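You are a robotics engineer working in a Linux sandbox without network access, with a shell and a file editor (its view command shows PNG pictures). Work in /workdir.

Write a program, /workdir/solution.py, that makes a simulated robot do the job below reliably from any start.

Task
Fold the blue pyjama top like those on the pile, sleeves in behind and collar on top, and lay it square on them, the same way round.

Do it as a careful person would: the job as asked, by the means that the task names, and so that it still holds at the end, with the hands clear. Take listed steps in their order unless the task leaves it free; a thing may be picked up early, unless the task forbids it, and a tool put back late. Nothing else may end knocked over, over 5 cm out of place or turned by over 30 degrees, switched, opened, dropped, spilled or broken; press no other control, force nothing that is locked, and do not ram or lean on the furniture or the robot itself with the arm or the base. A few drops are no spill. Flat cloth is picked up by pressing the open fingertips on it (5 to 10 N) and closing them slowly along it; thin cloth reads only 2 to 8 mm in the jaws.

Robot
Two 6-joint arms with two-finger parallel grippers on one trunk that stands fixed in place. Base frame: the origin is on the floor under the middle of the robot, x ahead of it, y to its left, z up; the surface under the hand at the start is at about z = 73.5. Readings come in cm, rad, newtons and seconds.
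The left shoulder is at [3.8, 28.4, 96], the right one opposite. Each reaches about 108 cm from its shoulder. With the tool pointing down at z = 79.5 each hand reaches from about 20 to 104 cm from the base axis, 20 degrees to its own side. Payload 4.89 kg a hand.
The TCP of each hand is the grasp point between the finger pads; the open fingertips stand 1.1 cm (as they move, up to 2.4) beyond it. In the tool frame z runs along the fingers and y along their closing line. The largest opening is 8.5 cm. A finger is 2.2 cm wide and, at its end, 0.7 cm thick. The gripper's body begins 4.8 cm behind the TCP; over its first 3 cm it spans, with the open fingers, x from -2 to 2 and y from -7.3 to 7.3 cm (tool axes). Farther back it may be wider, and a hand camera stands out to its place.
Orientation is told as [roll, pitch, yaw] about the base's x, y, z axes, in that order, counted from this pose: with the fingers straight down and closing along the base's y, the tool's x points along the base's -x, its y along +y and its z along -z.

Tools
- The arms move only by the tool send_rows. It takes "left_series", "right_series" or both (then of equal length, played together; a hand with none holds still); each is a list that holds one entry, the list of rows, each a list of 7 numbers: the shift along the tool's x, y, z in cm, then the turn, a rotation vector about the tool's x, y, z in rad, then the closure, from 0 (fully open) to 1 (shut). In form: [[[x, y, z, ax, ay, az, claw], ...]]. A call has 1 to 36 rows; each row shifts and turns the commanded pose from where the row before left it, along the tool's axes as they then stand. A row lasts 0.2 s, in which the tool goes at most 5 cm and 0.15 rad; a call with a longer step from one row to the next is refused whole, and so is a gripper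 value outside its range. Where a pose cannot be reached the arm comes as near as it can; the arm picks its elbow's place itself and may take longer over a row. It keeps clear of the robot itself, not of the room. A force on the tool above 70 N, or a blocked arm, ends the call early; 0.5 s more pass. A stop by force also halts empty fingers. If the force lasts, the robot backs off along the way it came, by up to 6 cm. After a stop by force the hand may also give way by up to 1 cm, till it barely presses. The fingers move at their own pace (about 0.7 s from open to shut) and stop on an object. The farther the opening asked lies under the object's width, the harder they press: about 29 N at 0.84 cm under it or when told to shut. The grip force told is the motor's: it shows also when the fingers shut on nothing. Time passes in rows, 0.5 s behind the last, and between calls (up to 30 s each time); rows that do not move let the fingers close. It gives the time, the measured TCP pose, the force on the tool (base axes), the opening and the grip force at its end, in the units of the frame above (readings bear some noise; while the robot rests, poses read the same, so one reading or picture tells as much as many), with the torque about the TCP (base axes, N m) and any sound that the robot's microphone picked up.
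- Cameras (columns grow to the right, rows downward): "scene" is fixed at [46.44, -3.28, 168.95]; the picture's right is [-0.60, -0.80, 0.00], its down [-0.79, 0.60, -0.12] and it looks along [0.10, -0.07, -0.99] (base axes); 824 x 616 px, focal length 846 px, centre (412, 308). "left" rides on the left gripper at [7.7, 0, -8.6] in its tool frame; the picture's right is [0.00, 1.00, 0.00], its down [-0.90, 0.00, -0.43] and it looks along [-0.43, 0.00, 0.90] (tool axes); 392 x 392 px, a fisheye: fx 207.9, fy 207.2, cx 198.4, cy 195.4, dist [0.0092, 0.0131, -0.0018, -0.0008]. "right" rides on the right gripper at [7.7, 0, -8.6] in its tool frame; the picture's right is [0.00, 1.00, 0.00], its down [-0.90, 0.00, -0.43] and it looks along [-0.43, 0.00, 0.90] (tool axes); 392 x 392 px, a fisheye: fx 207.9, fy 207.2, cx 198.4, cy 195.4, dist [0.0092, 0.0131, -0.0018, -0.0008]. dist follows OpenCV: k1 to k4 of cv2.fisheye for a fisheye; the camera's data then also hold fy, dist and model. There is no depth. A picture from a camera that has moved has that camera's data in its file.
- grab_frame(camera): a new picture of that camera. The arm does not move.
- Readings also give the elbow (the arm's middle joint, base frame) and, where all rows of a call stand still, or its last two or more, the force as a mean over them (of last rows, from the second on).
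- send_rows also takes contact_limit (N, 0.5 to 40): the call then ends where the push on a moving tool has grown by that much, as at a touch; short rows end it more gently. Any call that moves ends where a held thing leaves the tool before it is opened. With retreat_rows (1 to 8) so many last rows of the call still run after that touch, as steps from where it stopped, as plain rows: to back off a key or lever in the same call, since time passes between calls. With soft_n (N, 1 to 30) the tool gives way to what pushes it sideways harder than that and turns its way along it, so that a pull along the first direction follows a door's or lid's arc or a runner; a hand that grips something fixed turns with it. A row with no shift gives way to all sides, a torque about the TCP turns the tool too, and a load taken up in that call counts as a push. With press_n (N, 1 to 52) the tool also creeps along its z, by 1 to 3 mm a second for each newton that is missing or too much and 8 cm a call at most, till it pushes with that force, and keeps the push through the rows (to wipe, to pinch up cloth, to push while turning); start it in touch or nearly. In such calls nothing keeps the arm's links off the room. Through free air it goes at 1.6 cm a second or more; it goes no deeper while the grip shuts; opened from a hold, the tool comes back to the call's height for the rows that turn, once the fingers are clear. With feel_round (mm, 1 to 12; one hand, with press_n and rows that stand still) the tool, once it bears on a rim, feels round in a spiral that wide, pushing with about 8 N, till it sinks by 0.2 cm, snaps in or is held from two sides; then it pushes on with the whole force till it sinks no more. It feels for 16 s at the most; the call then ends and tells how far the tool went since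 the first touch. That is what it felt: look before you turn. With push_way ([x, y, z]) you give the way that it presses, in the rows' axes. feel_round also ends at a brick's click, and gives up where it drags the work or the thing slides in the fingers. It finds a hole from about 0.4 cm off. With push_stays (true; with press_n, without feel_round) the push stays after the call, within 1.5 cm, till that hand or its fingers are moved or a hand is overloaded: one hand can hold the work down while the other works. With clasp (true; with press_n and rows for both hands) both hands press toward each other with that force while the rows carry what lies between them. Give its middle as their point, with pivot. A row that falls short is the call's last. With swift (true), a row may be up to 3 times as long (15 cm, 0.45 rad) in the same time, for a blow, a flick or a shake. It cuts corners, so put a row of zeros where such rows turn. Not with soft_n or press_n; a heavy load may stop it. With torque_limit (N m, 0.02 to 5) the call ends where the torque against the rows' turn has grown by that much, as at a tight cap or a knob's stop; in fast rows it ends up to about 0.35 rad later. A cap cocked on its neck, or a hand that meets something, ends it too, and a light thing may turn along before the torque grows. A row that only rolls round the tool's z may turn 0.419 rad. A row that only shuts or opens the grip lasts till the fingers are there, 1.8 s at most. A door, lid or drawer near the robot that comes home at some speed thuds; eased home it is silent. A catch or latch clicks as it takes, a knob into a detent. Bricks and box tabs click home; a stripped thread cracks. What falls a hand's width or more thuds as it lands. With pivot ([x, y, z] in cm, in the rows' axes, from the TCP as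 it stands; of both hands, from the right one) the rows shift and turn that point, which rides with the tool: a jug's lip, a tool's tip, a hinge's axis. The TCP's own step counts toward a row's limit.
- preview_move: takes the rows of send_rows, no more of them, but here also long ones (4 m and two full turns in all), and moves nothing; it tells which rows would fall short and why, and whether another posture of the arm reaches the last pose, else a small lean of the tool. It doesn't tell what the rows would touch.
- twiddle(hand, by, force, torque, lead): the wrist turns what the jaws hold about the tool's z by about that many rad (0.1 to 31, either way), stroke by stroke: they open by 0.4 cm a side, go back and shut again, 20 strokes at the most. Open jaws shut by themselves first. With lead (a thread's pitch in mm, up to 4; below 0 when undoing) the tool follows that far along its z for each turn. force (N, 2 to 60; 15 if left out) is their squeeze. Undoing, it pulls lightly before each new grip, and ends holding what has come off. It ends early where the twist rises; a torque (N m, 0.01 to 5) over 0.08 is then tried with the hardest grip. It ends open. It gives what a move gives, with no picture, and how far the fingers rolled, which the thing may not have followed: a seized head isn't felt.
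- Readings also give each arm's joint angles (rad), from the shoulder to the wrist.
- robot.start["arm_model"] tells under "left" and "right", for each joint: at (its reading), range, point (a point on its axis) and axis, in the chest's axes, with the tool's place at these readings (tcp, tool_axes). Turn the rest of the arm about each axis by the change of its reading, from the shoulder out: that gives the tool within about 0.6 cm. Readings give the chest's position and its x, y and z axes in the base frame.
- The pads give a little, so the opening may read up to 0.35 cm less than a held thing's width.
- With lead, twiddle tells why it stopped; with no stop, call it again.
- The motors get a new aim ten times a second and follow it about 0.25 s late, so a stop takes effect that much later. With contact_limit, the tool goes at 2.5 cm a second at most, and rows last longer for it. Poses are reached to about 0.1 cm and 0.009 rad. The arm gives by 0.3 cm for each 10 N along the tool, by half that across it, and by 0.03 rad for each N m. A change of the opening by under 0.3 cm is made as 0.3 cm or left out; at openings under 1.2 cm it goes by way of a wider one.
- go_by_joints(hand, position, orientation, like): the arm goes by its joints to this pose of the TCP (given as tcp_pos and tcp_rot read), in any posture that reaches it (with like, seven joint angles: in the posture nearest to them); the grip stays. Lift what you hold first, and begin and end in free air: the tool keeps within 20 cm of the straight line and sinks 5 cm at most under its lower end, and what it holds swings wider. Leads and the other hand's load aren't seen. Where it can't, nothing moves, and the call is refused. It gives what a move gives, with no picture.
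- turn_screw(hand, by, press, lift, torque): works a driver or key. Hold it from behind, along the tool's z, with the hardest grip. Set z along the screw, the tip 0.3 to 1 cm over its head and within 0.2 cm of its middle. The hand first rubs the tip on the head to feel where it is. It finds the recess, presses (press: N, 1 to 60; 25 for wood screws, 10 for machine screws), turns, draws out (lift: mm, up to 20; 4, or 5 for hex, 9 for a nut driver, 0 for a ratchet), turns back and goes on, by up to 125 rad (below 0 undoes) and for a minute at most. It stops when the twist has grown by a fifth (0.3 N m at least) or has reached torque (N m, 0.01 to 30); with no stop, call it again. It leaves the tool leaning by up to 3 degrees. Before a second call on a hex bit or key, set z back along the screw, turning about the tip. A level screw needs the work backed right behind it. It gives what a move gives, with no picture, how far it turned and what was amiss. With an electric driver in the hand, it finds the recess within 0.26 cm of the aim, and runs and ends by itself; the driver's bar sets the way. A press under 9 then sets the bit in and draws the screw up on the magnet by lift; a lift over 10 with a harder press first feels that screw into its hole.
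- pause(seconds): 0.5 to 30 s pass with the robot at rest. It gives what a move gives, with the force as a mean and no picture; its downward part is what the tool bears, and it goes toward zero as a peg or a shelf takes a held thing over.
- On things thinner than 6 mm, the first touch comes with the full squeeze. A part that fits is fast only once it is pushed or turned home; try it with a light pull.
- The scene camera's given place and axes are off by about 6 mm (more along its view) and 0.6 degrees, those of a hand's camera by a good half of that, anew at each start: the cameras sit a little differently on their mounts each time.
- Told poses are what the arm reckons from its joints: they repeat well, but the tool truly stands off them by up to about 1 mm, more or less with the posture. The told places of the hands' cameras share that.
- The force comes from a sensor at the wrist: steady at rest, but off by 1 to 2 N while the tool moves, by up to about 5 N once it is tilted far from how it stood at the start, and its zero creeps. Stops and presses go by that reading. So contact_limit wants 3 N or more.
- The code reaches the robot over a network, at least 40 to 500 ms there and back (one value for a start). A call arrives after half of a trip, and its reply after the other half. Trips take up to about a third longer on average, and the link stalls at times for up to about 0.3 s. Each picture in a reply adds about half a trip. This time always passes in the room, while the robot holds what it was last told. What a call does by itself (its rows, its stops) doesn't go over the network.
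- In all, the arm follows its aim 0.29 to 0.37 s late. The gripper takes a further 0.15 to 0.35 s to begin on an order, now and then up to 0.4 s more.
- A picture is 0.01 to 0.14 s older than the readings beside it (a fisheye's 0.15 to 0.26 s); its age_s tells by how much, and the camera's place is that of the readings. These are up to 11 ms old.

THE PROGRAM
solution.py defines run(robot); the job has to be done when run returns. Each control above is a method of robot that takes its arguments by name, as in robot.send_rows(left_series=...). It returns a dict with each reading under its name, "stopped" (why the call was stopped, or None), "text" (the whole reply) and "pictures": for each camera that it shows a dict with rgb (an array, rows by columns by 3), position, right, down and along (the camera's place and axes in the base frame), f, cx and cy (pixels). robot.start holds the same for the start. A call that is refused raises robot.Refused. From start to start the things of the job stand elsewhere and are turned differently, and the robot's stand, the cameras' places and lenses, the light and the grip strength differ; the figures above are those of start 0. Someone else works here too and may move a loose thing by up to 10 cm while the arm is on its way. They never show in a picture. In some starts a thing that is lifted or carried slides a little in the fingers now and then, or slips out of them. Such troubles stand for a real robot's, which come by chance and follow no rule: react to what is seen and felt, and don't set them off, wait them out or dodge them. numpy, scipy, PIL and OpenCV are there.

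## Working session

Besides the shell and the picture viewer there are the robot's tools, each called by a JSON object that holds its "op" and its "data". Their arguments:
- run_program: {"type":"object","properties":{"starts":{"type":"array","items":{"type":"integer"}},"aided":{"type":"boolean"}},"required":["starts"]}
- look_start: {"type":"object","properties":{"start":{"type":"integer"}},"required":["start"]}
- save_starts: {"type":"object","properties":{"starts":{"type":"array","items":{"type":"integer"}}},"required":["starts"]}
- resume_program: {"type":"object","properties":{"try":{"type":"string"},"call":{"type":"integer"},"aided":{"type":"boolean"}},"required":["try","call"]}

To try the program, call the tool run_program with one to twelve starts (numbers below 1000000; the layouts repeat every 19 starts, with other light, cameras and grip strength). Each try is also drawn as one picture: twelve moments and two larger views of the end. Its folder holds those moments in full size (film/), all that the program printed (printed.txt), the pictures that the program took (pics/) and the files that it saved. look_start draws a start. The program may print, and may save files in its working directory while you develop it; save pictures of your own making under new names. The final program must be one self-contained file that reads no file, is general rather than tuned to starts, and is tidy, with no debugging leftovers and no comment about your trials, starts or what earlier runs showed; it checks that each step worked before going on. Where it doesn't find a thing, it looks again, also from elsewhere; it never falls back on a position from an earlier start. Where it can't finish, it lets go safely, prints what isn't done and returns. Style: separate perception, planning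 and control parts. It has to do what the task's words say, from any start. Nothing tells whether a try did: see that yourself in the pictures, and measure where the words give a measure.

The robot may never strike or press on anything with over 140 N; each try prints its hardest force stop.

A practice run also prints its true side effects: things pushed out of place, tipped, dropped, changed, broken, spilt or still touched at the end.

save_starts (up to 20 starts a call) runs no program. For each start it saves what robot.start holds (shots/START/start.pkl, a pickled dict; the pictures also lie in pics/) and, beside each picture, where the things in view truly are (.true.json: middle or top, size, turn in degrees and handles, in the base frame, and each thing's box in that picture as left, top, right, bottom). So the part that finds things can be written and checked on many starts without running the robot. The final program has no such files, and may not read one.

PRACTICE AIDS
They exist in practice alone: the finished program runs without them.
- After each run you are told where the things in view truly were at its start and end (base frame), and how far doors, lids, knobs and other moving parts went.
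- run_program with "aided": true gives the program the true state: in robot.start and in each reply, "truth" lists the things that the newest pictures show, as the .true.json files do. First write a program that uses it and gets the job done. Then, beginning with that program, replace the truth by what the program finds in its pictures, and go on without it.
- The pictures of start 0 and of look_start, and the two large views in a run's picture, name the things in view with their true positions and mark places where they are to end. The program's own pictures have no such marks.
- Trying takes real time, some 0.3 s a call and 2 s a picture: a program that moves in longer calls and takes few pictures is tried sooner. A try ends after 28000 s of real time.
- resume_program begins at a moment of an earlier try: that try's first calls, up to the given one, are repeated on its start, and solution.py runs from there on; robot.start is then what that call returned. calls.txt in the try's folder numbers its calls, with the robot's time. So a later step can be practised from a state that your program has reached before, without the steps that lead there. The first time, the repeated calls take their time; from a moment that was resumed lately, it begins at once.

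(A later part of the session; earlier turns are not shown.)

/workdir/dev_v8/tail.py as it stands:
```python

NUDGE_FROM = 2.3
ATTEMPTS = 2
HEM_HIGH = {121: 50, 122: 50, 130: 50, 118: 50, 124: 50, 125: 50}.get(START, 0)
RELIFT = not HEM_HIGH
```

```bash
cd /workdir/dev; cat e_job.py
```

```text
# --------------------------------------------------------------------------- the job

class Eyes:
    """Takes the hands' cameras to where they see the table, the pile and the top."""

    STANDS = (((50, 5), (50, -58)), ((62, 20), (52, -85)), ((62, -8), (36, -92)))

    def __init__(self, arms, room):
        self.arms, self.room = arms, room
        self.where = None

    def look(self, spot, height, z, yaw=0.0, slant=0.0, hand="right"):
        self.arms.travel({hand: self.room.viewpoint(hand, spot, height, yaw, slant)}, settle=2)
        return TopView(self.arms.picture(hand), z)

    def survey(self):
        """Finds the table with the things on it, the pile and the loose top."""
        cameras, places = [], []
        for stands in self.STANDS:
            self.arms.travel({hand: self.room.eased(hand, pose(xy, TABLE_Z + 48, gap=JAW))
                              for hand, xy in zip(HANDS, stands)}, settle=2)
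            cameras += [self.arms.picture(hand) for hand in HANDS]
            try:
                self.room.furnish(Table(cameras))
            except Missed:
                continue
            for camera in cameras[-2:]:
                for shape in TopView(camera, TABLE_Z + 3).shapes(self.room.table.top(3.0)):
                    if shape.whole and all(distance(shape.centre, other.centre) > 12 for other in places):
                        places.append(shape)
            if len(places) >= 2 and any(self._measure_pile(shape.centre)
                                        for shape in sorted(places, key=squareness, reverse=True)):
                break
        else:
            raise Trouble("the pile and the loose top were not both found")
        self.where = max(places, key=lambda shape: (distance(shape.centre, self.room.pile.centre) > 15, shape.area)).centre
        for polygon in self.room.table.things:
            spot = min(rim(polygon), key=lambda point: distance(point, self.where))
            hand = min(HANDS, key=lambda h: distance(self.room.arms[h].base[:2], spot))
            cameras.append(self.look(spot, 36, TABLE_Z, hand=hand).camera)
        self.room.furnish(Table(cameras))

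    def _folded_top(self, spot, z, height=31, yaw=0.0, slant=0.0):
        view = self.look(spot, height, z, yaw, slant)
        shapes = [shape for shape in view.shapes() if looks_folded(shape) and distance(shape.centre, spot) < 15]
        return (view.camera, shapes[0]) if shapes else None

    def _measure_pile(self, spot):
        """Looks at the pile from several sides, which also tells its height and how the camera sits."""
        z = TABLE_Z + 3.4
        for _ in range(2):
            first = self._folded_top(spot, z)
            if first is None:
                return False
            spot, moon = first[1].centre, first[1].mark_places()[0]
            views = [self._folded_top(spot, z, 33, slant=slant) for slant in (0.5, -0.5)]
            views += [self._folded_top(spot - 6.0 * direction(yaw), z, yaw=yaw) for yaw in (-1.9, 1.3)]
            views = [view for view in views if view and distance(view[1].mark_places()[0], moon) < 2.0]
            if len(views) >= 3:
                self.arms.mount["right"], z = triangulate(*zip(first, *views), z)
                print("MOUNT", len(views), self.arms.mount["right"] * [1, 1, 1, 57, 57, 57, 100], "%.2f" % z); pickle.dump([v[0].data for v in [first] + views], open("calib.pkl", "wb"))  #DEV
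                break
        return self.check_pile(spot, z + 0.8)

    def check_pile(self, spot, top):
        """Measures where the pile lies now; tells whether it was found."""
        seen = self._folded_top(spot, top - 0.8)
        if seen:
            self.room.pile = Pile(seen[1], top)
            P = self.room.pile; print("PILE", P.centre, "%.1f" % np.degrees(heading(P.frame.up)), "%.1f x %.1f top %.1f" % (P.length, P.width, top), [(x["centre"], x.get("yaw")) for x in truth(self.arms.last_frame, "folded pyjama top")])  #DEV
        return seen is not None

    def pile_top(self):
        """The outline of the pile together with what lies on it."""
        pile = self.room.pile
        view = self.look(pile.centre, 34, pile.top + 0.3)
        shapes = [shape for shape in view.shapes() if pile.block.beside(shape.points).min() < 0]
        if not shapes:
            raise Trouble("the pile is not to be seen")
        SEEN(self, view, shapes[0])  #DEV
        return shapes[0]

    def top(self, height=40, z=TABLE_Z + 0.3):
        """The outline of the loose top, looked for where it was last and then all over the table."""
        table, spot = self.room.table, self.where
        elsewhere = [np.array([table.near + 25, y]) for y in (-15, -50, 10, -80)]
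        for attempt in range(7):
            view = self.look(spot, height + 2 * min(attempt, 3), z)
            shapes = [shape for shape in view.shapes(table.top(8.0) & ~self.room.pile.hidden(view)) if shape.area > 180]
            if shapes:
                shape = min(shapes, key=lambda s: distance(s.centre, spot))
                if shape.whole and distance(shape.centre, spot) < 12:
                    self.where = shape.centre
                    SEEN(self, view, shape)  #DEV
                    return shape
                spot = shape.centre
            elif elsewhere:
                spot = elsewhere.pop(0)
        raise Hidden("the loose top is not to be seen")


class Job:
    """Spreads the top face down, folds its sides in and its shoulders over, and draws it onto the pile."""

    ATTEMPTS = 3

    def __init__(self, robot):
        self.room = Room(robot.start)
        self.arms = Arms(robot, self.room)
        self.eyes = Eyes(self.arms, self.room)
        self.site, self.landing, self.last_held, self.towed = None, None, [], False

    def approach(self, shape, alternatives):
        """Brings the fingers over the cloth for the first list of strokes that the arms can do; returns the plan."""
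        plan = next(filter(None, map(self.room.assign, alternatives)), None)
        if plan is None:
            raise OutOfReach("the arms cannot reach the cloth where they would have to")
        MARK(self.eyes, plan)  #DEV
        self.arms.hover(plan)
        hand = max(plan)
        if has_moved(shape, TopView(self.arms.picture(hand), shape.z, jaws_open=False), plan[hand][0].spot):
            raise Missed("the top has been moved")
        return plan

    def take(self, shape, alternatives):
        """Pinches the cloth, and returns the hands' paths."""
        plan = self.approach(shape, alternatives)
        self.arms.pinch(plan)
        return {hand: poses for hand, (_, poses) in plan.items()}

    def move(self, shape, alternatives, opening=1.8):
        """Takes the cloth, carries it and lets go. A miss shows in the next look, so it is only reported."""
        try:
            paths = self.take(shape, alternatives)
        except Missed as reason:
            print("Trying again: %s." % reason)
            return False
        held = self.arms.carry(paths)
        self.arms.release(paths, opening)
        return held

    def fetch(self, shape):
        """Brings the top to the landing with one hand."""
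        corners = sorted(loose_corners(shape), key=lambda corner: -corner[3])
        self.move(shape, ([fetch(loose_grip(shape, corner), self.landing)] for corner in corners))
        self.eyes.where = self.landing.at(20.0)

    def clear_pile(self):
        """Lifts the top off the pile by the corner that stands out most, and brings it to the landing."""
        pile, shape = self.room.pile, self.eyes.pile_top()
        corner = shape.outline[np.argmax(np.linalg.norm(shape.outline - pile.centre, axis=1))]
        inward = unit(pile.centre - corner)
        height = (pile.top - TABLE_Z + 0.3) * (pile.block.beside(corner + 5.5 * inward) < 0.5)
        self.move(shape, [[fetch(Grip(corner + 3.0 * inward, inward, opening=4.5, height=height), self.landing)]])
        self.eyes.check_pile(pile.centre, pile.top)
        self.eyes.where = self.landing.at(20.0)

    def find_top(self):
        try:
            return self.eyes.top()
        except Hidden:
            if not self.towed:
                raise
        self.clear_pile()
        return self.eyes.top()

    def stretch_out(self, shape):
        """Hangs the heap up by its two outermost corners, draws it taut and lays it down away from the robot."""
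        pairs = outermost_pairs(shape, self.last_held)[:3]
        paths = self.take(shape, (heap_stretch(shape, pair, self.landing, shift) for pair in pairs for shift in (0, 5, -5)))
        self.arms.carry({hand: path[:4] for hand, path in paths.items()}, step=4.8)
        between = paths["left"][4][:2] - paths["right"][4][:2]
        wider = unit(between) * (self.arms.stretch() - np.linalg.norm(between)) / 2
        paths = {hand: [self.room.eased(hand, changed(p, xy=p[:2] + side * wider)) for p in paths[hand][3:]]
                 for hand, side in zip(HANDS, (1, -1))}
        self.arms.carry(paths)
        self.arms.release(paths)
        self.last_held, self.eyes.where = [path[-1][:2] for path in paths.values()], self.landing.at(20.0)

    def lay_by_hem(self, top, hem):
        """Lifts the top by its hem and lays it down with its face below; returns the way that its collar then points."""
        for frame in stages(self.room, self.site, -hem[0].up if top.face_up() else hem[0].up):
            strokes = hem_lift(hem, top.face_up(), frame)
            if self.room.assign(strokes):
                self.eyes.where = frame.at(21.0)
                return frame.up if self.move(top.shape, [strokes]) else None
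        raise OutOfReach("the arms cannot reach the hem")

    def draw_aside(self, top, side):
        """Draws the flat top to the left into the site, or to the right toward the landing; tells whether it could.

        A sleeve that lies under the other side is freed first, and the draw pulls it out.
        """
        frames = [self.site] if side > 0 else landings(self.room, self.site)
        stations = side_stations(self.room.table, top.shape, top.frame, side)
        try:
            if not top.sleeve_out(-side) and self.room.assign([sleeve_lift(top, -side)]):
                print("PEEL", -side)  #DEV
                self.move(top.shape, [[sleeve_lift(top, -side)]])
            self.move(top.shape, (side_draw(top, side, stations, frame) for frame in frames))
        except OutOfReach:
            return False
        self.eyes.where = frames[0].at(21.0)
        return True

    def lies_flat(self, top):
        """Whether it lies smooth and face down, in or near the site."""
        hanging = excess(self.room.table.near + 1.0 - top.frame.origin[0]) * 3
        along, across = self.site.of(top.frame.origin)
        print("FLAT", top.frame.origin, "%.2f" % heading(top.frame.up), "L %.1f w %.1f flat %.3f marks %d" % (top.length, top.width, top.flatness(), len(top.shape.marks)), top.shape.sleeve_tip(top.frame, 1), top.shape.sleeve_tip(top.frame, -1))  #DEV
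        return (not top.shape.marks and top.flatness() > 0.85 and top.length > TOP_LENGTH - 1.8 - hanging
                and top.frame.up @ self.site.up > 0.97 and abs(along) < 5.0 and -18.0 < across < 5.0)

    def spread(self):
        """Lays the top flat and face down in the site, with its sleeves out, and returns its measures."""
        expected, hem_lifts, returns = None, 0, 0
        for _ in range(30):
            shape = self.find_top()
            hem = find_hem(shape, expected)
            top, expected = hem and Garment(shape, hem[0].up, 22.0), self.site.up
            try:
                if top and self.lies_flat(top):
                    side = 1 if self.site.of(top.frame.origin)[1] < -3.5 else -1
                    returns += side < 0
                    if side < 0 and (all(map(top.sleeve_out, (1, -1))) or returns > 2) or not self.draw_aside(top, side):
                        return top
                elif top and hem_lifts < 4:
                    hem_lifts += 1
                    expected = self.lay_by_hem(top, hem)
                else:
                    hem_lifts = 0
                    self.stretch_out(shape)
            except OutOfReach:
                self.fetch(shape)
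            except Missed as reason:
                print("Trying again: %s." % reason)
        raise Trouble("the top could not be spread flat")

    def fold_side(self, frame, shape, side):
        """Turns one side with its sleeve in, and returns the top's frame and outline after that."""
        width = self.room.pile.width
        for _ in range(4):
            stations = [station for station in side_stations(self.room.table, shape, frame, side)
                        if side * frame.of(shape.edge(frame.at(station), side * frame.across))[1] > width / 2 + 3.0]
            if not stations:
                return frame, shape
            self.move(shape, (side_fold(shape, frame, side, width, some)
                              for hands in (2, 1) for some in itertools.combinations(stations, hands)))
            before, shape = shape, self.eyes.top()
            frame = followed(frame, before, shape, -side)
            print("SIDE", side, extents(frame.of(shape.points), np.arange(3, 40, 4), 0)[:, (side + 1) // 2])  #DEV
        raise Spoilt("a side does not stay folded in")

    def free_shoulders(self, strip):
        """Slides the strip back where it lies too close to a thing for the fingers, and returns it as it then lies."""
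        for _ in range(2):
            if cramp(self.room, strip) < 0.4:
                break
            print("CRAMP %.1f" % cramp(self.room, strip), strip.frame.at(strip.length))  #DEV
            try:
                self.arms.slide(self.approach(strip.shape, [slide_back(self.room, strip)]))
            except (Missed, OutOfReach) as reason:
                print("Could not slide the top back: %s." % reason)
            strip = Garment(self.eyes.top(), strip.frame.up, 34.0)
        return strip

    def fold_over(self, frame, shape):
        """Brings the shoulders over the hem, and returns the packet."""
        for _ in range(3):
            strip = self.free_shoulders(Garment(shape, frame.up, 34.0))
            print("STRIP", strip.frame.origin, "%.2f L %.1f w %.1f" % (heading(strip.frame.up), strip.length, strip.width))  #DEV
            self.move(strip.shape, [collar_fold(self.room, strip, self.room.pile.length + 0.1)])
            self.eyes.where = strip.frame.at(12.0)
            shape = self.eyes.top(30, TABLE_Z + 1.5)
            if np.ptp(frame.of(shape.points)[:, 0]) < 0.85 * TOP_LENGTH:
                packet = Packet(shape, -frame.up)
                print("PACKET", packet.frame.origin, "%.2f L %.1f w %.1f" % (heading(packet.frame.up), packet.length, packet.width), "marks", packet.marks.mean(0), packet.faults(self.room.pile))  #DEV
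                if len(packet.marks) < 5:
                    raise Spoilt("the front of the folded top is not on top")
                return packet
            shape = self.eyes.top()
        raise Spoilt("the shoulders do not stay folded over")

    def fold(self):
        top = self.spread()
        frame, shape = top.frame, top.shape
        for side in (-1, 1):
            frame, shape = self.fold_side(frame, shape, side)
        return self.fold_over(frame, shape)

    def goal(self, packet):
        return Frame(self.room.pile.frame.at(-packet.length / 2), self.room.pile.frame.up)

    def stack(self, packet):
        """Draws the packet onto the pile. Where the fingers miss or lose it, it is looked for and taken anew."""
        for _ in range(3):
            self.eyes.check_pile(self.room.pile.centre, self.room.pile.top)
            self.towed = True
            if self.move(packet.shape, Tow(self.room, packet, self.goal(packet)).climbs(), 2.4):
                return packet
            shape = self.eyes.top(30, TABLE_Z + 1.5)
            frame = packet.found_in(shape, shape.centre)
            packet = frame and Packet(shape, frame.up)
            if not packet or packet.faults(self.room.pile):
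                break
        raise Spoilt("the folded top did not get onto the pile")

    def set_square(self, packet):
        """Checks how the packet lies on the pile, and pulls it into place if it is off."""
        pile, goal = self.room.pile, self.goal(packet)
        for pulls_left in (2, 1, 0):
            shape = self.eyes.pile_top()
            frame = packet.found_in(shape, goal.at(*packet.marks[0]))
            STACKED(self, packet, frame, goal, shape)  #DEV
            if frame is None:
                raise Spoilt("the top does not lie smooth on the pile")
            frame = beside(frame, -Tow.SHEAR)
            off = max(pile.overhang(shape), packet.miss(frame, goal) - 0.7)
            pulls = nudges(packet, frame, goal, pile) if off > 2.7 and pulls_left else []
            if not pulls:
                break
            try:
                self.move(shape, pulls, 2.4)
            except OutOfReach:
                break
        if off > 2.9:
            raise Spoilt("the top does not lie square on the pile")

    def attempt(self, last):
        """Folds the top and stacks it. A poor fold is undone, except in the last attempt."""
        packet = self.fold()
        faults = packet.faults(self.room.pile)
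        if faults and not last:
            raise Spoilt(faults[0])
        self.set_square(self.stack(packet))
        SIDEVIEWS(self)  #DEV
        if faults:
            raise Trouble("the top is not folded neatly: " + faults[0])

    def run(self):
        self.eyes.survey()
        self.site = choose_site(self.room)
        self.landing = landings(self.room, self.site)[0]
        T = self.room.table; print("SITE", self.site.origin, heading(self.site.up), "table", np.array([T.near, T.far, T.left]), [(t.min(0), t.max(0)) for t in T.things])  #DEV
        for _ in range(self.ATTEMPTS - 1):
            try:
                return self.attempt(last=False)
            except (Spoilt, Missed) as reason:
                print("Starting over: %s." % reason)
        return self.attempt(last=True)


def run(robot):
    job = Job(robot)
    try:
        job.run()
    except (Trouble, robot.Refused) as reason:
        print("Not done: %s." % reason)
        job.arms.let_go()
    job.arms.park()
```

```bash
cd /workdir/dev; cat c_plan.py
```

```text
# --------------------------------------------------------------------------- planning

class Grip:
    """A pinch: the fingers stand `opening` apart round `spot` and close along `closing`.

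    The hand follows by `sweep` while they close, so that the finger ahead can stay where it is.
    """

    def __init__(self, spot, closing, opening=3.2, sweep=0.0, lean=UPRIGHT, height=0.0):
        self.spot, self.closing = np.array(spot[:2], float), unit(closing)
        self.opening, self.sweep, self.lean, self.height = opening, sweep, np.array(lean, float), height
        self.held = self.spot + self.closing * sweep

    def twisted(self, angle):
        return Grip(self.spot, direction(heading(self.closing) + angle), self.opening, self.sweep, self.lean, self.height)

    def way_point(self):
        return self.held, TOUCH_Z + 0.2 + self.height, 0.0, self.lean


class Stroke:
    """A grip and the way points after it: (xy, z, turn since the pinch, the lean that suits the cloth best)."""

    def __init__(self, grip, way):
        self.grip, self.way = grip, way


def shortage(room):
    """A cost that is nil with 3 cm of room or more, and steep with none."""
    return 0.04 * excess(3.0 - room) ** 2 + 30.0 * excess(0.5 - room)


class Room:
    """Checks poses against the arms' reach, each other and the furniture, and picks hands and leans."""

    LEANS = np.array([[0.0, 0.0]] + [r * direction(a) for r, n in ((0.25, 8), (0.5, 12), (0.75, 12))
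                                     for a in np.arange(n) * 2 * np.pi / n])
    TILTS = np.array([0.0, 0.15, -0.15, 0.3, -0.3, 0.45, -0.45, 0.6, -0.6])
    TRUNK = Block(Frame((-20, 0), (1, 0)).rectangle(37, 42), 80.0)

    def __init__(self, start):
        self.arms = {hand: ArmModel(start, hand) for hand in HANDS}
        self.table, self.things, self.surroundings, self.pile = None, [], [], None

    def furnish(self, table):
        """Takes note of the things on the table, and keeps off what may stand behind it and beside its far half."""
        self.table = table
        self.things = [Block(polygon, TABLE_Z + 4.8) for polygon in table.things]
        behind = Frame((table.far + 1, 0), (1, 0)).rectangle(50, 400)
        beside = Frame((table.near + 35, table.left + 52), (1, 0)).rectangle(100, 100)
        self.surroundings = [Block(behind, 300.0), Block(beside, TABLE_Z + 40)]

    def _free(self, hand, poses):
        room, tails, heads = links = self.arms[hand].links(poses)
        points = tails[:, :, None] + (heads - tails)[:, :, None] * np.linspace(0, 1, 5)[:, None]
        over_table = np.delete(points[..., 2].min(2) - TABLE_Z - ArmModel.RADII, ArmModel.FINGERS, axis=1)
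        room = np.minimum(room, over_table.min(1) - 1.0)
        for block in [self.TRUNK] + self.things + self.surroundings + ([self.pile.block] if self.pile else []):
            room = np.minimum(room, (block.gap(points).min(2) - ArmModel.RADII).min(1))
        return room, links

    def margin(self, paths):
        """The least room, in cm, along both hands' lists of poses; below 0 the move cannot be made."""
        rows = densify(paths, step=4.0, turn=0.25)
        (a, one), (b, two) = (self._free(hand, rows[hand]) for hand in HANDS)
        return float(min(a.min(), b.min(), link_gap(one, two).min() - 2.5))

    def fits(self, hand, wish):
        return self._free(hand, wish)[0][0] > 0.5

    def eased(self, hand, wish):
        """The pose itself, or the one with the nearest lean that leaves the arm room."""
        poses = np.array([wish] + [changed(wish, lean=lean) for lean in self.LEANS])
        return poses[np.argmin(((poses - wish) ** 2).sum(1) + shortage(self._free(hand, poses)[0]))]

    def viewpoint(self, hand, spot, height, yaw=0.0, slant=0.0):
        """A pose within reach from which the hand's camera looks down on `spot`, or at it from one side."""
        base = self.arms[hand].base[:2]
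        out = spot + 0.12 * height * direction(yaw) - base
        lean = min(0.4, excess(np.linalg.norm(out) - 74.0) / 35)
        place = base + unit(out) * np.clip(np.linalg.norm(out), 34.0, 74.0 + 22 * lean)
        aside = perp(unit(out))
        return self.eased(hand, pose(place + height * np.sin(slant) * aside, TABLE_Z + height * np.cos(slant), yaw,
                                     slant * aside - lean * unit(out), JAW))

    def _options(self, hand, grip, point, yaw, pinching):
        """The poses that may serve at one way point, with their costs and the arm's links."""
        xy, z, turn, wish = point
        leans = np.vstack([wish, self.LEANS])
        if pinching:
            leans = np.outer(self.TILTS, perp(grip.closing)) + np.clip(wish @ grip.closing, -0.1, 0.1) * grip.closing
        poses = np.array([pose(xy, z, yaw + turn, lean, pinching * (grip.opening + 2 * grip.sweep)) for lean in leans])
        if z < TABLE_Z + 11:
            slant = np.linalg.norm(leans, axis=1)
            poses[:, :2] += TIP * np.sinc(slant / np.pi)[:, None] * leans
            poses[:, 2] -= TIP * (1 - np.cos(slant)) - 0.9 * np.sin(slant)
        room, links = self._free(hand, poses)
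        cost = ((leans - wish) ** 2).sum(1) + shortage(room)
        best = np.argsort(cost)[:16]
        return poses[best], cost[best], [part[best] for part in links]

    def _cheapest(self, options):
        """The best leans along the way, given both hands' options at each way point, by dynamic programming."""
        total, trails, before = None, None, None
        for (lp, lc, ll), (rp, rc, rl) in zip(options["left"], options["right"]):
            i, j = np.indices((len(lp), len(rp))).reshape(2, -1)
            cost = lc[i] + rc[j] + shortage(link_gap([a[i] for a in ll], [a[j] for a in rl]) - 2.5)
            leans = np.hstack([lp[i, 4:6], rp[j, 4:6]])
            if total is None:
                total, trails = cost, [[pair] for pair in zip(lp[i], rp[j])]
            else:
                steps = total + 0.5 * ((leans[:, None] - before) ** 2).sum(-1)
                total = cost + steps.min(1)
                trails = [trails[k] + [pair] for k, pair in zip(steps.argmin(1), zip(lp[i], rp[j]))]
            before = leans
        trail = trails[int(total.argmin())]
        return float(total.min()), {hand: [pair[k] for pair in trail] for k, hand in enumerate(HANDS)}

    def _choices(self, hand, stroke, twists):
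        """The few cheapest ways for one hand to do a stroke, each as (grip, options at the way points)."""
        found = []
        for twist in twists:
            grip = stroke.grip.twisted(twist)
            for yaw in heading(grip.closing) + np.pi * (np.arange(-2, 2) + 0.5):
                way = [self._options(hand, grip, point, yaw, i == 0)
                       for i, point in enumerate([grip.way_point()] + stroke.way)]
                found.append((sum(options[1][0] for options in way) + abs(twist), grip, way))
        found.sort(key=lambda choice: choice[0])
        return [choice[1:] for choice in found[:1 + min(len(twists), 3)] if choice[0] < 30]

    def _best(self, strokes, twists):
        count = 1 + len(strokes[0].way)
        idle = {hand: [(PARKED[hand][None], np.zeros(1), self.arms[hand].links(PARKED[hand]))] * count for hand in HANDS}
        best, plan = np.inf, None
        for order in itertools.permutations(HANDS, len(strokes)):
            for choice in itertools.product(*(self._choices(hand, stroke, twists) for hand, stroke in zip(order, strokes))):
                cost, paths = self._cheapest({**idle, **{hand: way for hand, (_, way) in zip(order, choice)}})
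                cost += 0.01 * sum(abs(path[0][3]) for path in paths.values())
                cost += sum(distance(grip.closing, stroke.grip.closing) for (grip, _), stroke in zip(choice, strokes))
                if cost < best and self.margin({hand: path[:1] + path for hand, path in paths.items()}) > 0:
                    best, plan = cost, {hand: (grip, paths[hand]) for hand, (grip, _) in zip(order, choice)}
        print("PLAN twists %d cost %.2f" % (len(twists), best) + ("/%.1f" % max(min(distance(g.closing, s.grip.closing) for s in strokes) for g, _ in plan.values()) if plan and len(twists) > 1 else ""))  #DEV
        return best, plan

    def assign(self, strokes):
        """Returns {hand: (grip, poses)} for one or two strokes at once, or None; cramped grips are turned."""
        found = self._best(strokes, [0.0])
        if found[0] > 6.0:
            found = min(found, self._best(strokes, [0.0, 0.45, -0.45, 0.9, -0.9]), key=lambda f: f[0])
        return found[1]

    def strain(self, points):
        """For each hand, a rough cost of working at these points, too near to its shoulder or too far."""
        spans = np.array([np.linalg.norm(points - self.arms[hand].base[:2], axis=-1) for hand in HANDS])
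        return 0.04 * excess(33.0 - spans) ** 2 + 0.025 * excess(spans - 81.0) ** 2 + 0.1 * excess(spans - 86.0) ** 2

    def crowding(self, points, wish):
        """A cost for cloth at these points coming nearer than `wish` to the things on the table."""
        return sum(excess(wish - block.beside(points).min()) ** 2 for block in self.things)

    def unfitness(self, frame, pairs, clearance=5.0):
        """A cost for the top lying flat in this frame, with both hands at work at each pair of its places."""
        cloth = frame.at(*rim(PATTERN).T)
        strain = self.strain(frame.at(*np.moveaxis(np.array(pairs, float), -1, 0)))
        return (np.minimum(strain[0, :, 0] + strain[1, :, 1], strain[0, :, 1] + strain[1, :, 0]).sum()
                + 2.0 * self.crowding(cloth, 0.3) + 0.03 * self.crowding(cloth, 4.5)
                + 0.5 * excess(clearance - self.pile.block.beside(cloth).min()) ** 2
                + excess(max(self.table.near + 0.5, 23.0) - cloth[:, 0].min()) ** 2
                + excess(cloth[:, 1].max() + 1.0 - self.table.left) ** 2)


def beside(frame, aside, ahead=0.0):
    return Frame(frame.at(ahead, -aside), frame.up)


def landings(room, site):
    """Where the top may first be laid flat: well on the table, and right of the site so that a sleeve can roll out."""
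    ahead = np.clip(room.table.near + 1.0 - site.origin[0], 0.0, 1.0)
    frames = [beside(site, aside, ahead) for aside in (12.0, 9.0, 6.5)]
    return [frame for frame in frames[:-1] if room.pile.block.beside(frame.at(*rim(PATTERN).T)).min() > 0] + frames[-1:]


def choose_site(room):
    """The frame in which the top is to lie while it is folded: clear of all else and within both hands' reach."""
    left, right, hem = [(3, 14), (32, 22)], [(3, -14), (32, -22)], [(2, 13), (2, -13)]
    folds = [left, right, [(40, 7.5), (40, -7.5)], [(1, 7.5), (1, -7.5)]]

    def cost(site):
        return (room.unfitness(site, folds) + room.unfitness(beside(site, 12.0), [left, hem, [(33, 20), (33, -20)]], 0.0)
                + 0.3 * room.crowding(site.at(41.0, np.array([7.5, -7.5])), 3.5)
                + 0.5 * excess(room.arms["right"].base[1] + 4.0 - site.at(*right[0])[1]) ** 2
                + 0.004 * excess(46.0 - abs(site.at(10.0)[1] - room.pile.centre[1])) ** 2
                + 0.03 * excess(room.table.near + 6.0 - site.origin[0]) ** 2 + 4.0 * (heading(site.up) + 0.05) ** 2)

    return min((Frame((room.table.near + back, y), direction(angle)) for angle in (-0.3, -0.2, -0.1, 0.0, 0.1)
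                for back in np.arange(-1.0, 15.0) for y in np.arange(-30.0, 15.0, 2.0)), key=cost)


def stages(room, site, up):
    """Frames to lay a top in whose collar points along `up`: landing and site, or a stage on the turn toward them."""
    turn = wrap(heading(site.up) - heading(up))
    if abs(turn) < 1.7:
        yield from landings(room, site) + [site]
    middles = [site.at(22.0) + (x, y) for x in (-4, 0, 4) for y in range(-12, 25, 4)]
    for part in (1.55, 1.2) if abs(turn) > 1.7 else (abs(turn) / 2,):
        ups = [direction(heading(up) + way * part) for way in (1, -1) if way * turn > 0 or abs(turn) > 2.8]
        frames = [Frame(middle - 22.0 * way, way) for middle in middles for way in ups]
        yield min(frames, key=lambda frame: room.unfitness(frame, [[(2, 13), (2, -13)], [(44, 13), (44, -13)]]))


def laying(grips, frame, first, last, drop, widths, squared=False):
    """Strokes that hang the cloth up between two grips at one station and lay it down toward another.

    The first grip ends on the frame's left; `widths` are the hands' distances as it hangs and as it is laid. With
    `squared` the fingers are turned to close along the way; else they turn with the line between them.
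    """
    start, end, across = frame.at(first), frame.at(last), frame.across
    way, middle, between = unit(end - start), (grips[0].held + grips[1].held) / 2, grips[0].held - grips[1].held
    swing = wrap(heading(across) - heading(between))
    strokes = []
    for grip, side in zip(grips, (1, -1)):
        hung, out = np.outer(widths, side * across / 2)
        half = side * direction(heading(between) + swing / 2) * (np.linalg.norm(between) + widths[0]) / 4
        turn = wrap(2 * (heading(way) - heading(grip.closing))) / 2 if squared else swing
        lean = way * (0.0 if squared else 0.3)
        strokes.append(Stroke(grip, [
            (grip.held + 0.15 * (start - middle), TOUCH_Z + 8, 0.0, grip.lean),
            ((middle + start) / 2 + half, TOUCH_Z + 0.7 * drop, turn / 2, UPRIGHT),
            (start - 2 * way + hung, TOUCH_Z + drop + 3, turn, UPRIGHT),
            (start + 3 * way + out, TOUCH_Z + drop - 3, turn, UPRIGHT),
            ((start + end) / 2 + out, TOUCH_Z + 0.42 * drop, turn, 0.6 * lean),
            (end - 5 * way + out, TOUCH_Z + 2.8, turn, lean),
            (end + out, TOUCH_Z + 0.8, turn, lean)]))
    return strokes


def loose_grip(shape, corner):
    """A grip at a loose corner, with the wrist leaning off the heap."""
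    _, spot, closing, _ = corner
    return Grip(spot, closing, opening=3.6, lean=0.25 * perp(closing) * np.sign(perp(closing) @ (spot - shape.centre)))


def edge_grip(edge, inward, depth, opening=3.2, height=0.0):
    """A grip whose inner finger stays `depth` from the edge, while the outer one brings the edge up to it."""
    return Grip(edge + (depth - opening / 2) * inward, inward, opening, opening / 2, -0.09 * inward, height)


def heap_stretch(shape, pair, site, shift):
    """Strokes that hang a heap up by a pair of its corners and lay it down away from the robot."""
    grips = sorted((loose_grip(shape, corner) for corner in pair), key=lambda grip: -grip.spot @ site.across)
    apart = distance(grips[0].held, grips[1].held)
    return laying(grips, site, 2 + shift, 35 + shift, 33, (np.clip(apart, 20.0, 36.0), 41.0), squared=True)


def hem_lift(hem, turn_over, frame):
    """Strokes that hang the top up by the corners of its hem and lay it down in the frame, shoulders first."""
    axes, left, right = hem
    grips = [Grip(corner + 0.9 * axes.up - side * 1.7 * axes.across, axes.up) for corner, side in ((left, 1), (right, -1))]
    return laying(grips[::-1] if turn_over else grips, frame, 42, 1.9, 40, (26.5, 26.5))


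def fetch(grip, site):
    """A stroke that lifts the top clear of what it lies on and lays it down across the site."""
    start, end = site.at(20.0, -14.0), site.at(20.0, 18.0)
    return Stroke(grip, [(grip.held, TOUCH_Z + 15, 0.0, UPRIGHT), (0.7 * grip.held + 0.3 * start, TOUCH_Z + 42, 0.0, UPRIGHT),
                         (start, TOUCH_Z + 40, 0.0, UPRIGHT), (end, TOUCH_Z + 2, 0.0, UPRIGHT)])


def arc(start, end, heights, lean, arch, count, drift=UPRIGHT):
    """Way points of a fold: over an arch, as high as that share of its half span, while the wrist leans ahead."""
    rise = max(arch * distance(start, end) / 2, 2.5)
    return [((start + end) / 2 + (start - end) / 2 * np.cos(np.pi * u) + drift * min(1.0, 2 * u),
             TOUCH_Z + np.interp(u, (0, 1), heights) + rise * np.sin(np.pi * u), 0.0, unit(end - start) * lean * u)
            for u in np.arange(1, count + 1) / count]


def side_stations(table, shape, frame, side):
    """Where one side is taken: near the hem, but over the table, and at the tip of the sleeve."""
    return [max(3.0, table.near + 2.3 - frame.origin[0]), shape.sleeve_tip(frame, side)[0] + 0.3]


def side_grips(shape, frame, side, stations):
    return [edge_grip(shape.edge(frame.at(station), side * frame.across), -side * frame.across, 2.5) for station in stations]


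def side_draw(top, side, stations, frame):
    """Strokes that draw the flat top by one side into the frame, which rolls the other sleeve out from under it."""
    strokes = []
    for grip in side_grips(top.shape, top.frame, side, stations):
        end = frame.at(*top.frame.of(grip.held) + (0.8 + excess(TOP_LENGTH - top.length), 0.0))
        strokes.append(Stroke(grip, [(0.8 * grip.held + 0.2 * end, TOUCH_Z + 1.5, 0.0, grip.lean),
                                     (end, TOUCH_Z + 0.9, 0.0, 3 * grip.lean)]))
    return strokes


def sleeve_lift(top, side):
    """A stroke that lifts one shoulder till its sleeve hangs free, and lays it inward so that the sleeve trails out."""
    frame, inward = top.frame, -side * top.frame.across
    grip = edge_grip(top.shape.edge(frame.at(top.length - 12.0, side * 14.0), frame.up), -frame.up, 1.8)
    return Stroke(grip, [(grip.held + inward, TOUCH_Z + 10.5, 0.0, UPRIGHT),
                         (grip.held + 7.0 * inward, TOUCH_Z + 1.5, 0.0, UPRIGHT)])


def side_fold(shape, frame, side, width, stations):
    """Strokes that turn one side in, at these stations, so that it ends half of `width` from the middle line."""
    insets = (1.1, 0.0) if side > 0 else (0.7, -0.3)   # at hem and sleeve: the hem end is to hide under the shoulders
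    strokes = []
    for grip in side_grips(shape, frame, side, stations):
        along, across = frame.of(grip.held)
        line = width / 2 - np.interp(along, (3, 32), insets)
        strokes.append(Stroke(grip, arc(grip.held, frame.at(along, side * 2 * line - across), (0.3, 0.9), 0.6, 0.8, 4)))
    return strokes


def shoulders(strip):
    return np.array([strip.shape.edge(strip.frame.at(strip.length / 2, side * (strip.width / 2 - 2.0)), strip.frame.up)
                     for side in (1, -1)])


def cramp(room, strip):
    """How much room the fingers lack between the strip's shoulders and the things behind them."""
    return max([1.5 - block.beside(shoulders(strip)).min() for block in room.things] + [0.0])


def slide_back(room, strip):
    """Strokes that press on both sides of the strip's hem end and slide it till the shoulders have room."""
    frame, by = strip.frame, min(cramp(room, strip) + 0.6, 4.0)
    station = max(6.0, room.table.near + 3.0 + by - frame.origin[0])
    grips = [Grip(frame.at(station, side * (strip.width / 2 - 2.4)), -frame.up, 1.5, by) for side in (1, -1)]
    return [Stroke(grip, [(grip.held, TOUCH_Z + 4, 0.0, UPRIGHT)]) for grip in grips]


def collar_fold(room, strip, length):
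    """Strokes that bring the shoulders over the hem and leave a packet of that length.

    The fingers stand close to the edge, since a longer end beyond them would stay turned back. Where the hem lies
    near the robot or the table's edge, the lifted shoulders first draw the strip away from there.
    """
    frame, strokes = strip.frame, []
    corner, base = frame.at(strip.length - TOP_LENGTH, 2.0 - strip.width / 2), room.arms["right"].base
    arm_room = base[0] + np.sqrt(excess(32.0 ** 2 - (corner[1] - base[1]) ** 2))
    drawn = excess(max(room.table.near + 6.8, 31.8, arm_room) - corner[0])
    inset = min(cramp(room, strip), 1.0)
    for side, edge in zip((1, -1), shoulders(strip)):
        grip = edge_grip(edge, -frame.up, 5.0 + inset, 4.1, height=0.2)
        along, across = frame.of(grip.held)
        start, end = frame.at(np.array([along, 2 * (strip.length - length) - along - 2.6]) + drawn, across)
        lift = [(place, TOUCH_Z + 10, 0.0, UPRIGHT) for place in (grip.held, start)]
        strokes.append(Stroke(grip, lift + arc(start, end, (0.5, 1.8), 0.7, 0.6, 6, (0.4 * side - 0.3) * frame.across)[1:]))
    print("INSET", round(inset, 1), "drawn %.1f" % drawn)  #DEV
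    return strokes


def corner_grip(frame, corner, middle, height):
    """A grip across a corner of a folded top."""
    return Grip(frame.at(*corner), frame.at(middle) - frame.at(*corner), opening=4.5, height=height)


def nudges(packet, frame, goal, pile):
    """Short pulls on the pile, each taking one corner of the packet to its place, the most helpful first."""
    options = []
    for corner in itertools.product((1.6, packet.length - 5.5), np.array([1, -1]) * (packet.width / 2 - 2.0)):
        grip = corner_grip(frame, corner, packet.length / 2, pile.top - TABLE_Z + 0.3)
        gathered = grip.spot - 1.4 * grip.closing
        pull = goal.at(*corner) - gathered
        pull -= excess(pull @ grip.closing) * grip.closing
        turn = pull @ perp(-grip.closing) / 12.0
        up, z = direction(heading(frame.up) + turn), TOUCH_Z + grip.height + 1.0
        miss = packet.miss(Frame(Frame(gathered + pull, up).at(*np.negative(corner)), up), goal)
        options.append((miss, Stroke(grip, [(grip.spot, z + 0.5, 0.0, UPRIGHT),
                                            (grip.spot + pull - 0.1 * grip.closing, z, turn, UPRIGHT)])))
    print("NUDGE", [(round(m, 1), frame.of(s.grip.spot), goal.of(s.way[-1][0]) - goal.of(s.grip.spot)) for m, s in options])  #DEV
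    return [[stroke] for miss, stroke in sorted(options, key=lambda option: option[0]) if miss < packet.miss(frame, goal)]


class Tow:
    """Ways to draw a folded top by a corner of its fold from the table onto the pile.

    It follows the hand like a trailer, the more closely the higher the corner is held.
    """

    GATHER = np.array([1.0, 0.5])   # how far the fingers stop short, for what the pinch has drawn together
    SHEAR = 1.2                     # how far the printed layer shifts toward the held side on the way
    RAISED = 10.5                   # how high over the pile the corner is held, so that the packet does not push it

    def __init__(self, room, packet, goal):
        self.room, self.packet, self.goal = room, packet, goal
        self.corner = np.array([1.6, 2.0 - packet.width / 2])
        self.lever = heading(self.corner - (0.8 * packet.length, 0.205 * packet.width))
        self.first, self.last = (heading(frame.up) + self.lever for frame in (packet.frame, goal))

    def _track(self, veer, lead_in, lead_out, straight, trim=0.0):
        """The hand's places, heights and ways along a Bezier curve and a line, and the packet's headings."""
        pile, last = self.room.pile, direction(self.last + trim)
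        start, end = self.packet.frame.at(*self.corner), self.goal.at(*self.corner + self.GATHER)
        knots = [start, start + lead_in * direction(self.first + veer),
                 end - (straight + lead_out) * last, end - straight * last]
        u = np.linspace(0, 1, 41)[:, None]
        curve = np.vstack([np.hstack([(1 - u) ** 3, 3 * u * (1 - u) ** 2, 3 * u ** 2 * (1 - u), u ** 3]) @ knots, end])
        run = np.r_[0, np.cumsum(np.linalg.norm(np.diff(curve, axis=0), axis=1))]
        to_go = np.linspace(run[-1], 0, int(run[-1]) + 2)
        places = np.column_stack([np.interp(run[-1] - to_go, run, column) for column in curve.T])
        raised = np.maximum(np.interp(pile.block.beside(places), (4, 12), (1, 0)), np.interp(to_go, (42, 52), (1, 0)))
        heights = np.interp(raised, (0, 1), (TOUCH_Z + 1.5, pile.top + TIP + self.RAISED))
        heights = np.minimum(heights, pile.top + TIP + 1.2 + 0.62 * to_go)
        ways, headings = np.arctan2(*np.gradient(places, axis=0).T[::-1]), [self.first]
        for way, bar in zip(ways[1:], np.interp((heights - TOUCH_Z) ** 2, (0, 215), (21.0, 8.0))):
            headings.append(headings[-1] + np.sin(way - headings[-1]) / bar)
        return places, heights, ways, np.array(headings)

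    def _trimmed(self, shape):
        """The track with its last line turned by as much as the packet would lag at the end."""
        return self._track(*shape, trim=wrap(self.last - self._track(*shape)[3][-1]))

    def _cost(self, places, heights, ways, headings):
        """Sharp turns buckle the packet; it should run straight as it climbs the pile, and touch nothing else."""
        room, packet = self.room, self.packet
        outline = rim(Frame((0, 0), (1, 0)).rectangle(packet.length, packet.width), 3) - self.corner
        up = direction(headings - self.lever).T[:, None]
        cloth = places[:, None] + outline[:, :1] * up + outline[:, 1:] * up[..., ::-1] * (-1, 1)
        skew = np.abs(wrap(ways - headings))
        early = room.pile.block.beside(cloth[heights < TOUCH_Z + 6].reshape(-1, 2)).min(initial=9.0)
        span = np.linalg.norm(places - room.arms["right"].base[:2], axis=1)
        return (2.0 * (excess(skew - 0.85) ** 2).sum() + 0.05 * (skew ** 2).sum() + 4.0 * (skew[-30:] ** 2).sum()
                + 0.02 * (excess(span - 86.0) ** 2 + excess(33.0 - span) ** 2).sum()
                + room.crowding(cloth, 1.0) + 0.3 * excess(1.5 - early) ** 2
                + excess(cloth[..., 0].max() + 2.0 - room.table.far) ** 2 + 0.01 * len(places))

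    def climbs(self):
        """The best few strokes."""
        shapes = itertools.product((0.0, -0.3, -0.6, -0.9, -1.2), (12, 22, 34, 46), (8, 14, 22, 32), (20, 26, 32, 40))
        grip = corner_grip(self.packet.frame, self.corner, self.packet.length / 2, 0.3)
        for track in sorted(map(self._trimmed, shapes), key=lambda track: self._cost(*track))[:12]:
            places, heights, _, headings = track
            print("TOW cost %.2f n %d" % (self._cost(*track), len(places)), np.degrees(wrap(headings[::-1][0:56:7] - self.last)), "lever %.1f" % np.degrees(wrap(self.lever + np.pi)), "trim %.1f" % np.degrees(wrap(track[2][-1] - self.last)))  #DEV
            self.dev = track; pickle.dump((track, self.first, self.last, self.lever, self.room.pile.plan), open("tow.pkl", "wb"))  #DEV
            picks = np.linspace(0, len(places) - 1, len(places) // 6 + 2).astype(int)[1:]
            yield [Stroke(grip, [(places[i], heights[i], headings[i] - self.first, 0.6 * direction(headings[i]))
                                 for i in picks])]
```

```bash
cd /workdir; ls runs | tail -30; ls runs/028_start194 | head -80; ls runs/028_start194/pics | head -20; cat runs/028_start194/printed.txt | head -40; cat dev/tail.py; cat dev/devhead.py
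```

```text
026_start168
026_start169
026_start170
026_start171
026_start172
026_start173
027_start174
027_start175
027_start176
027_start177
027_start178
027_start179
027_start180
027_start181
027_start182
027_start183
027_start184
027_start185
028_start186
028_start187
028_start188
028_start189
028_start190
028_start191
028_start192
028_start193
028_start194
028_start195
028_start196
028_start197
calib.pkl
calls.txt
cam_1.pkl
cam_10.pkl
cam_11.pkl
cam_12.pkl
cam_13.pkl
cam_14.pkl
cam_15.pkl
cam_16.pkl
cam_17.pkl
cam_18.pkl
cam_19.pkl
cam_2.pkl
cam_20.pkl
cam_21.pkl
cam_22.pkl
cam_23.pkl
cam_24.pkl
cam_25.pkl
cam_26.pkl
cam_27.pkl
cam_28.pkl
cam_3.pkl
cam_4.pkl
cam_5.pkl
cam_6.pkl
cam_7.pkl
cam_8.pkl
cam_9.pkl
film
film.png
log.txt
o_1.png
o_10.png
o_11.png
o_12.png
o_13.png
o_14.png
o_15.png
o_16.png
o_17.png
o_18.png
o_19.png
o_2.png
o_20.png
o_21.png
o_22.png
o_23.png
o_24.png
o_25.png
o_26.png
o_27.png
o_28.png
o_3.png
o_4.png
o_5.png
o_6.png
o_7.png
o_8.png
o_9.png
pics
printed.txt
solution.py
tow.pkl
000_left.json
000_left.png
000_right.json
000_right.png
000_scene.json
000_scene.png
002_left.json
002_left.png
003_right.json
003_right.png
006_right.json
006_right.png
008_right.json
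008_right.png
011_right.json
011_right.png
014_right.json
014_right.png
017_right.json
017_right.png

# development only: the program lets go by itself part way through one step, to exercise the recovery code
import sys
FAULTS = [("lay_by_hem", 1, "left", 0.3), ("lay_by_hem", 1, "right", 0.65), ("fold_side", 1, "right", 0.45), ("fold_side", 2, "right", 0.6),
          ("fold_over", 1, "right", 0.3), ("fold_over", 1, "left", 0.7), ("stack", 1, "right", 0.25), ("stack", 1, "right", 0.6),
          ("stack", 1, "right", 0.85), ("pile",), ("table",), ("draw_aside", 2, "left", 0.4)]
FAULT = FAULTS[(START - 186) % 12]
COUNT = [0]
_follow = Arms.follow
def _stack():
    f, names = sys._getframe(2), []
    while f and len(names) < 6:
        names.append(f.f_code.co_name); f = f.f_back
    return names
def follow(self, paths, step=4.8, settle=0, **o):
    names = _stack()
    if len(FAULT) > 1 and names[0] == "carry" and FAULT[0] in names:
        COUNT[0] += 1
        if COUNT[0] == FAULT[1]:
            hand = FAULT[2] if FAULT[2] in paths else max(paths)
            rows = densify({h: [self.aim[h]] + list(p) for h, p in paths.items()}, step)
            k = max(1, int(round(len(rows[hand]) * FAULT[3])))
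            _follow(self, {h: r[:k] for h, r in rows.items()}, step + 0.1)
            print("INJECT", FAULT, self.aim[hand])
            _follow(self, {hand: [changed(self.aim[hand], gap=2.5)]}, settle=2)
            _follow(self, {hand: [changed(self.aim[hand], z=self.aim[hand][2] + 2.5)]})
            _follow(self, {hand: [changed(self.aim[hand], gap=0.0)]}, settle=3)
            return False
    return _follow(self, paths, step, settle, **o)
Arms.follow = follow
_square, _fold, _find = Job.set_square, Job.fold, Job.find_top
def set_square(self, packet):
    _square(self, packet)
    if FAULT[0] == "pile" and not COUNT[0]:
        COUNT[0] = 1; raise Spoilt("INJECT pile")
def fold(self):
    packet = _fold(self)
    if FAULT[0] == "table" and not COUNT[0]:
        COUNT[0] = 1; raise Spoilt("INJECT table")
    return packet
def find_top(self):
    if self.arms.reading["time"] > 1000: raise Trouble("development time limit")
    return _find(self)
Job.set_square, Job.fold, Job.find_top = set_square, fold, find_top

import os, builtins, time, pickle
_LOG = open("log.txt", "a")
_T0 = time.time()
def print(*a, **k):
    k.pop("flush", None)
    builtins.print(*a, **k, file=_LOG, flush=True)
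START = int(os.getcwd().split("start")[-1].split("_")[0]) if "start" in os.getcwd() else -1
np.set_printoptions(precision=2, suppress=True, linewidth=200)
def LOG(arms, rows, arrived, options):
    L = arms.reading
    print("  mv t=%.1f w=%.0f n=%d" % (L["time"], time.time() - _T0, len(next(iter(rows.values())))), options or "",
          *[f"| {h[0]} {arms.measured(h)[:6]} g{L[h+'_finger_gap']} F{L[h+'_force']}" for h in rows],
          "" if arrived or options else "SHORT " + str([l for l in L["text"].split("\n") if "short" in l or "stopped" in l]))
def SAVE(tag, view, centre, marks=(), half=32):
    c = np.round(to_cells(centre)).astype(int); n = int(half / CELL)
    im = np.pad(view.image, ((n, n), (n, n), (0, 0)))[c[0]:c[0] + 2 * n, c[1]:c[1] + 2 * n]
    im = np.clip(cv2.resize(np.ascontiguousarray(im[::-1, ::-1, ::-1]), None, fx=2, fy=2, interpolation=cv2.INTER_CUBIC), 0, 255).astype(np.uint8)
    for m in marks:
        m = np.atleast_2d(m)
        q = np.round((2 * n - 1 - (to_cells(m) - c + n))[:, ::-1] * 2).astype(np.int32)
        if len(q) == 1: cv2.circle(im, tuple(map(int, q[0])), 4, (0, 0, 255), 1)
        else: cv2.polylines(im, [q], len(q) > 2, (0, 255, 0), 1)
    cv2.imwrite(f"o_{tag}.png", im)
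    pickle.dump(view.camera.data, open(f"cam_{tag}.pkl", "wb"))
def truth(r, name="blue pyjama top"):
    return [x for x in (r.get("truth") or []) if x["name"] == name]
_N = [0]
def TRUE(frame):
    return [(x["own_corners"], x["neck"], x["top_z"]) for x in truth(frame)]
def SEEN(eyes, view, shape):
    _N[0] += 1; eyes.dev = (str(_N[0]), view, shape.centre)
    print("VIEW", _N[0], "area %.0f" % shape.area, shape.centre, TRUE(eyes.arms.last_frame))
    SAVE(*eyes.dev)
def MARK(eyes, plan):
    SAVE(*eyes.dev, [g.spot + np.outer([-0.5, 0.5], g.closing) * g.opening for g, _ in plan.values()] + [p[-1][:2] for _, p in plan.values()])
def STACKED(job, packet, frame, goal, shape):
    P = job.room.pile; loc = P.frame.of(shape.points)
    SAVE(*job.eyes.dev, [P.plan] + ([frame.rectangle(packet.length, packet.width)] if frame else []))
    import shutil; shutil.copy("o_%s.png" % job.eyes.dev[0], "o_end.png")
    print("STACK union", loc.min(0), loc.max(0), frame and ("miss %.1f" % packet.miss(frame, goal), goal.of(frame.at(packet.length / 2)) - (packet.length / 2, 0), "turn %.1f" % np.degrees(wrap(heading(frame.up) - heading(goal.up)))), "over %.1f" % P.overhang(shape))
    items = truth(job.arms.last_frame, "folded pyjama top"); me = truth(job.arms.last_frame)
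    if items and me:
        it = max(items, key=lambda x: x["centre"][2]); F = Frame(it["centre"], direction(np.radians(it["yaw"] + 90)))
        if F.up @ P.frame.up < 0: F = Frame(F.origin, -F.up)
        me = me[0]
        print("TRUE pile", [(P.frame.of(np.array(x["centre"])), x["yaw"]) for x in items], "corners", *F.of(np.array(me["corners"])), "neck", F.of(np.array(me["neck"])), me["neck"][2], "own", *F.of(np.array(me["own_corners"])), "top", me["top_z"])
def SPLIT(job, paths):
    kind, job.split, A = job.split, None, job.arms
    if kind == "collar":
        for up in (2.0, 5.0):
            A.follow({h: [changed(p[0], xy=A.aim[h][:2], z=p[0][2] + up, gap=0.0)] for h, p in paths.items()})
        return paths
    p = paths["right"]; done = 0
    for back in (5, 3):
        k = len(p) - back; A.carry({"right": p[done:k + 1]}); done = k
        cam = A.picture("right"); pickle.dump(cam.data, open(f"cam_tow{back}.pkl", "wb")); cv2.imwrite(f"k_tow{back}.png", cam.rgb[..., ::-1])
        P = job.room.pile
        for me in truth(A.last_frame): print("MID", P.frame.of(A.aim["right"]), "neck", P.frame.of(np.array(me["neck"])), me["neck"][2], "corners", *P.frame.of(np.array(me["corners"])))
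    return {"right": p[done:]}
def SIDEVIEWS(job):
    P = job.room.pile
    for k, (yaw, slant) in enumerate(((0.0, 0.85), (0.0, -0.85))):
        try:
            v = job.eyes.look(P.centre, 27, P.top, yaw, slant)
            cv2.imwrite(f"side_{k}.png", v.camera.rgb[..., ::-1]); pickle.dump(v.camera.data, open(f"cam_side{k}.pkl", "wb"))
        except Trouble as e:
            print("no side view", e)
```

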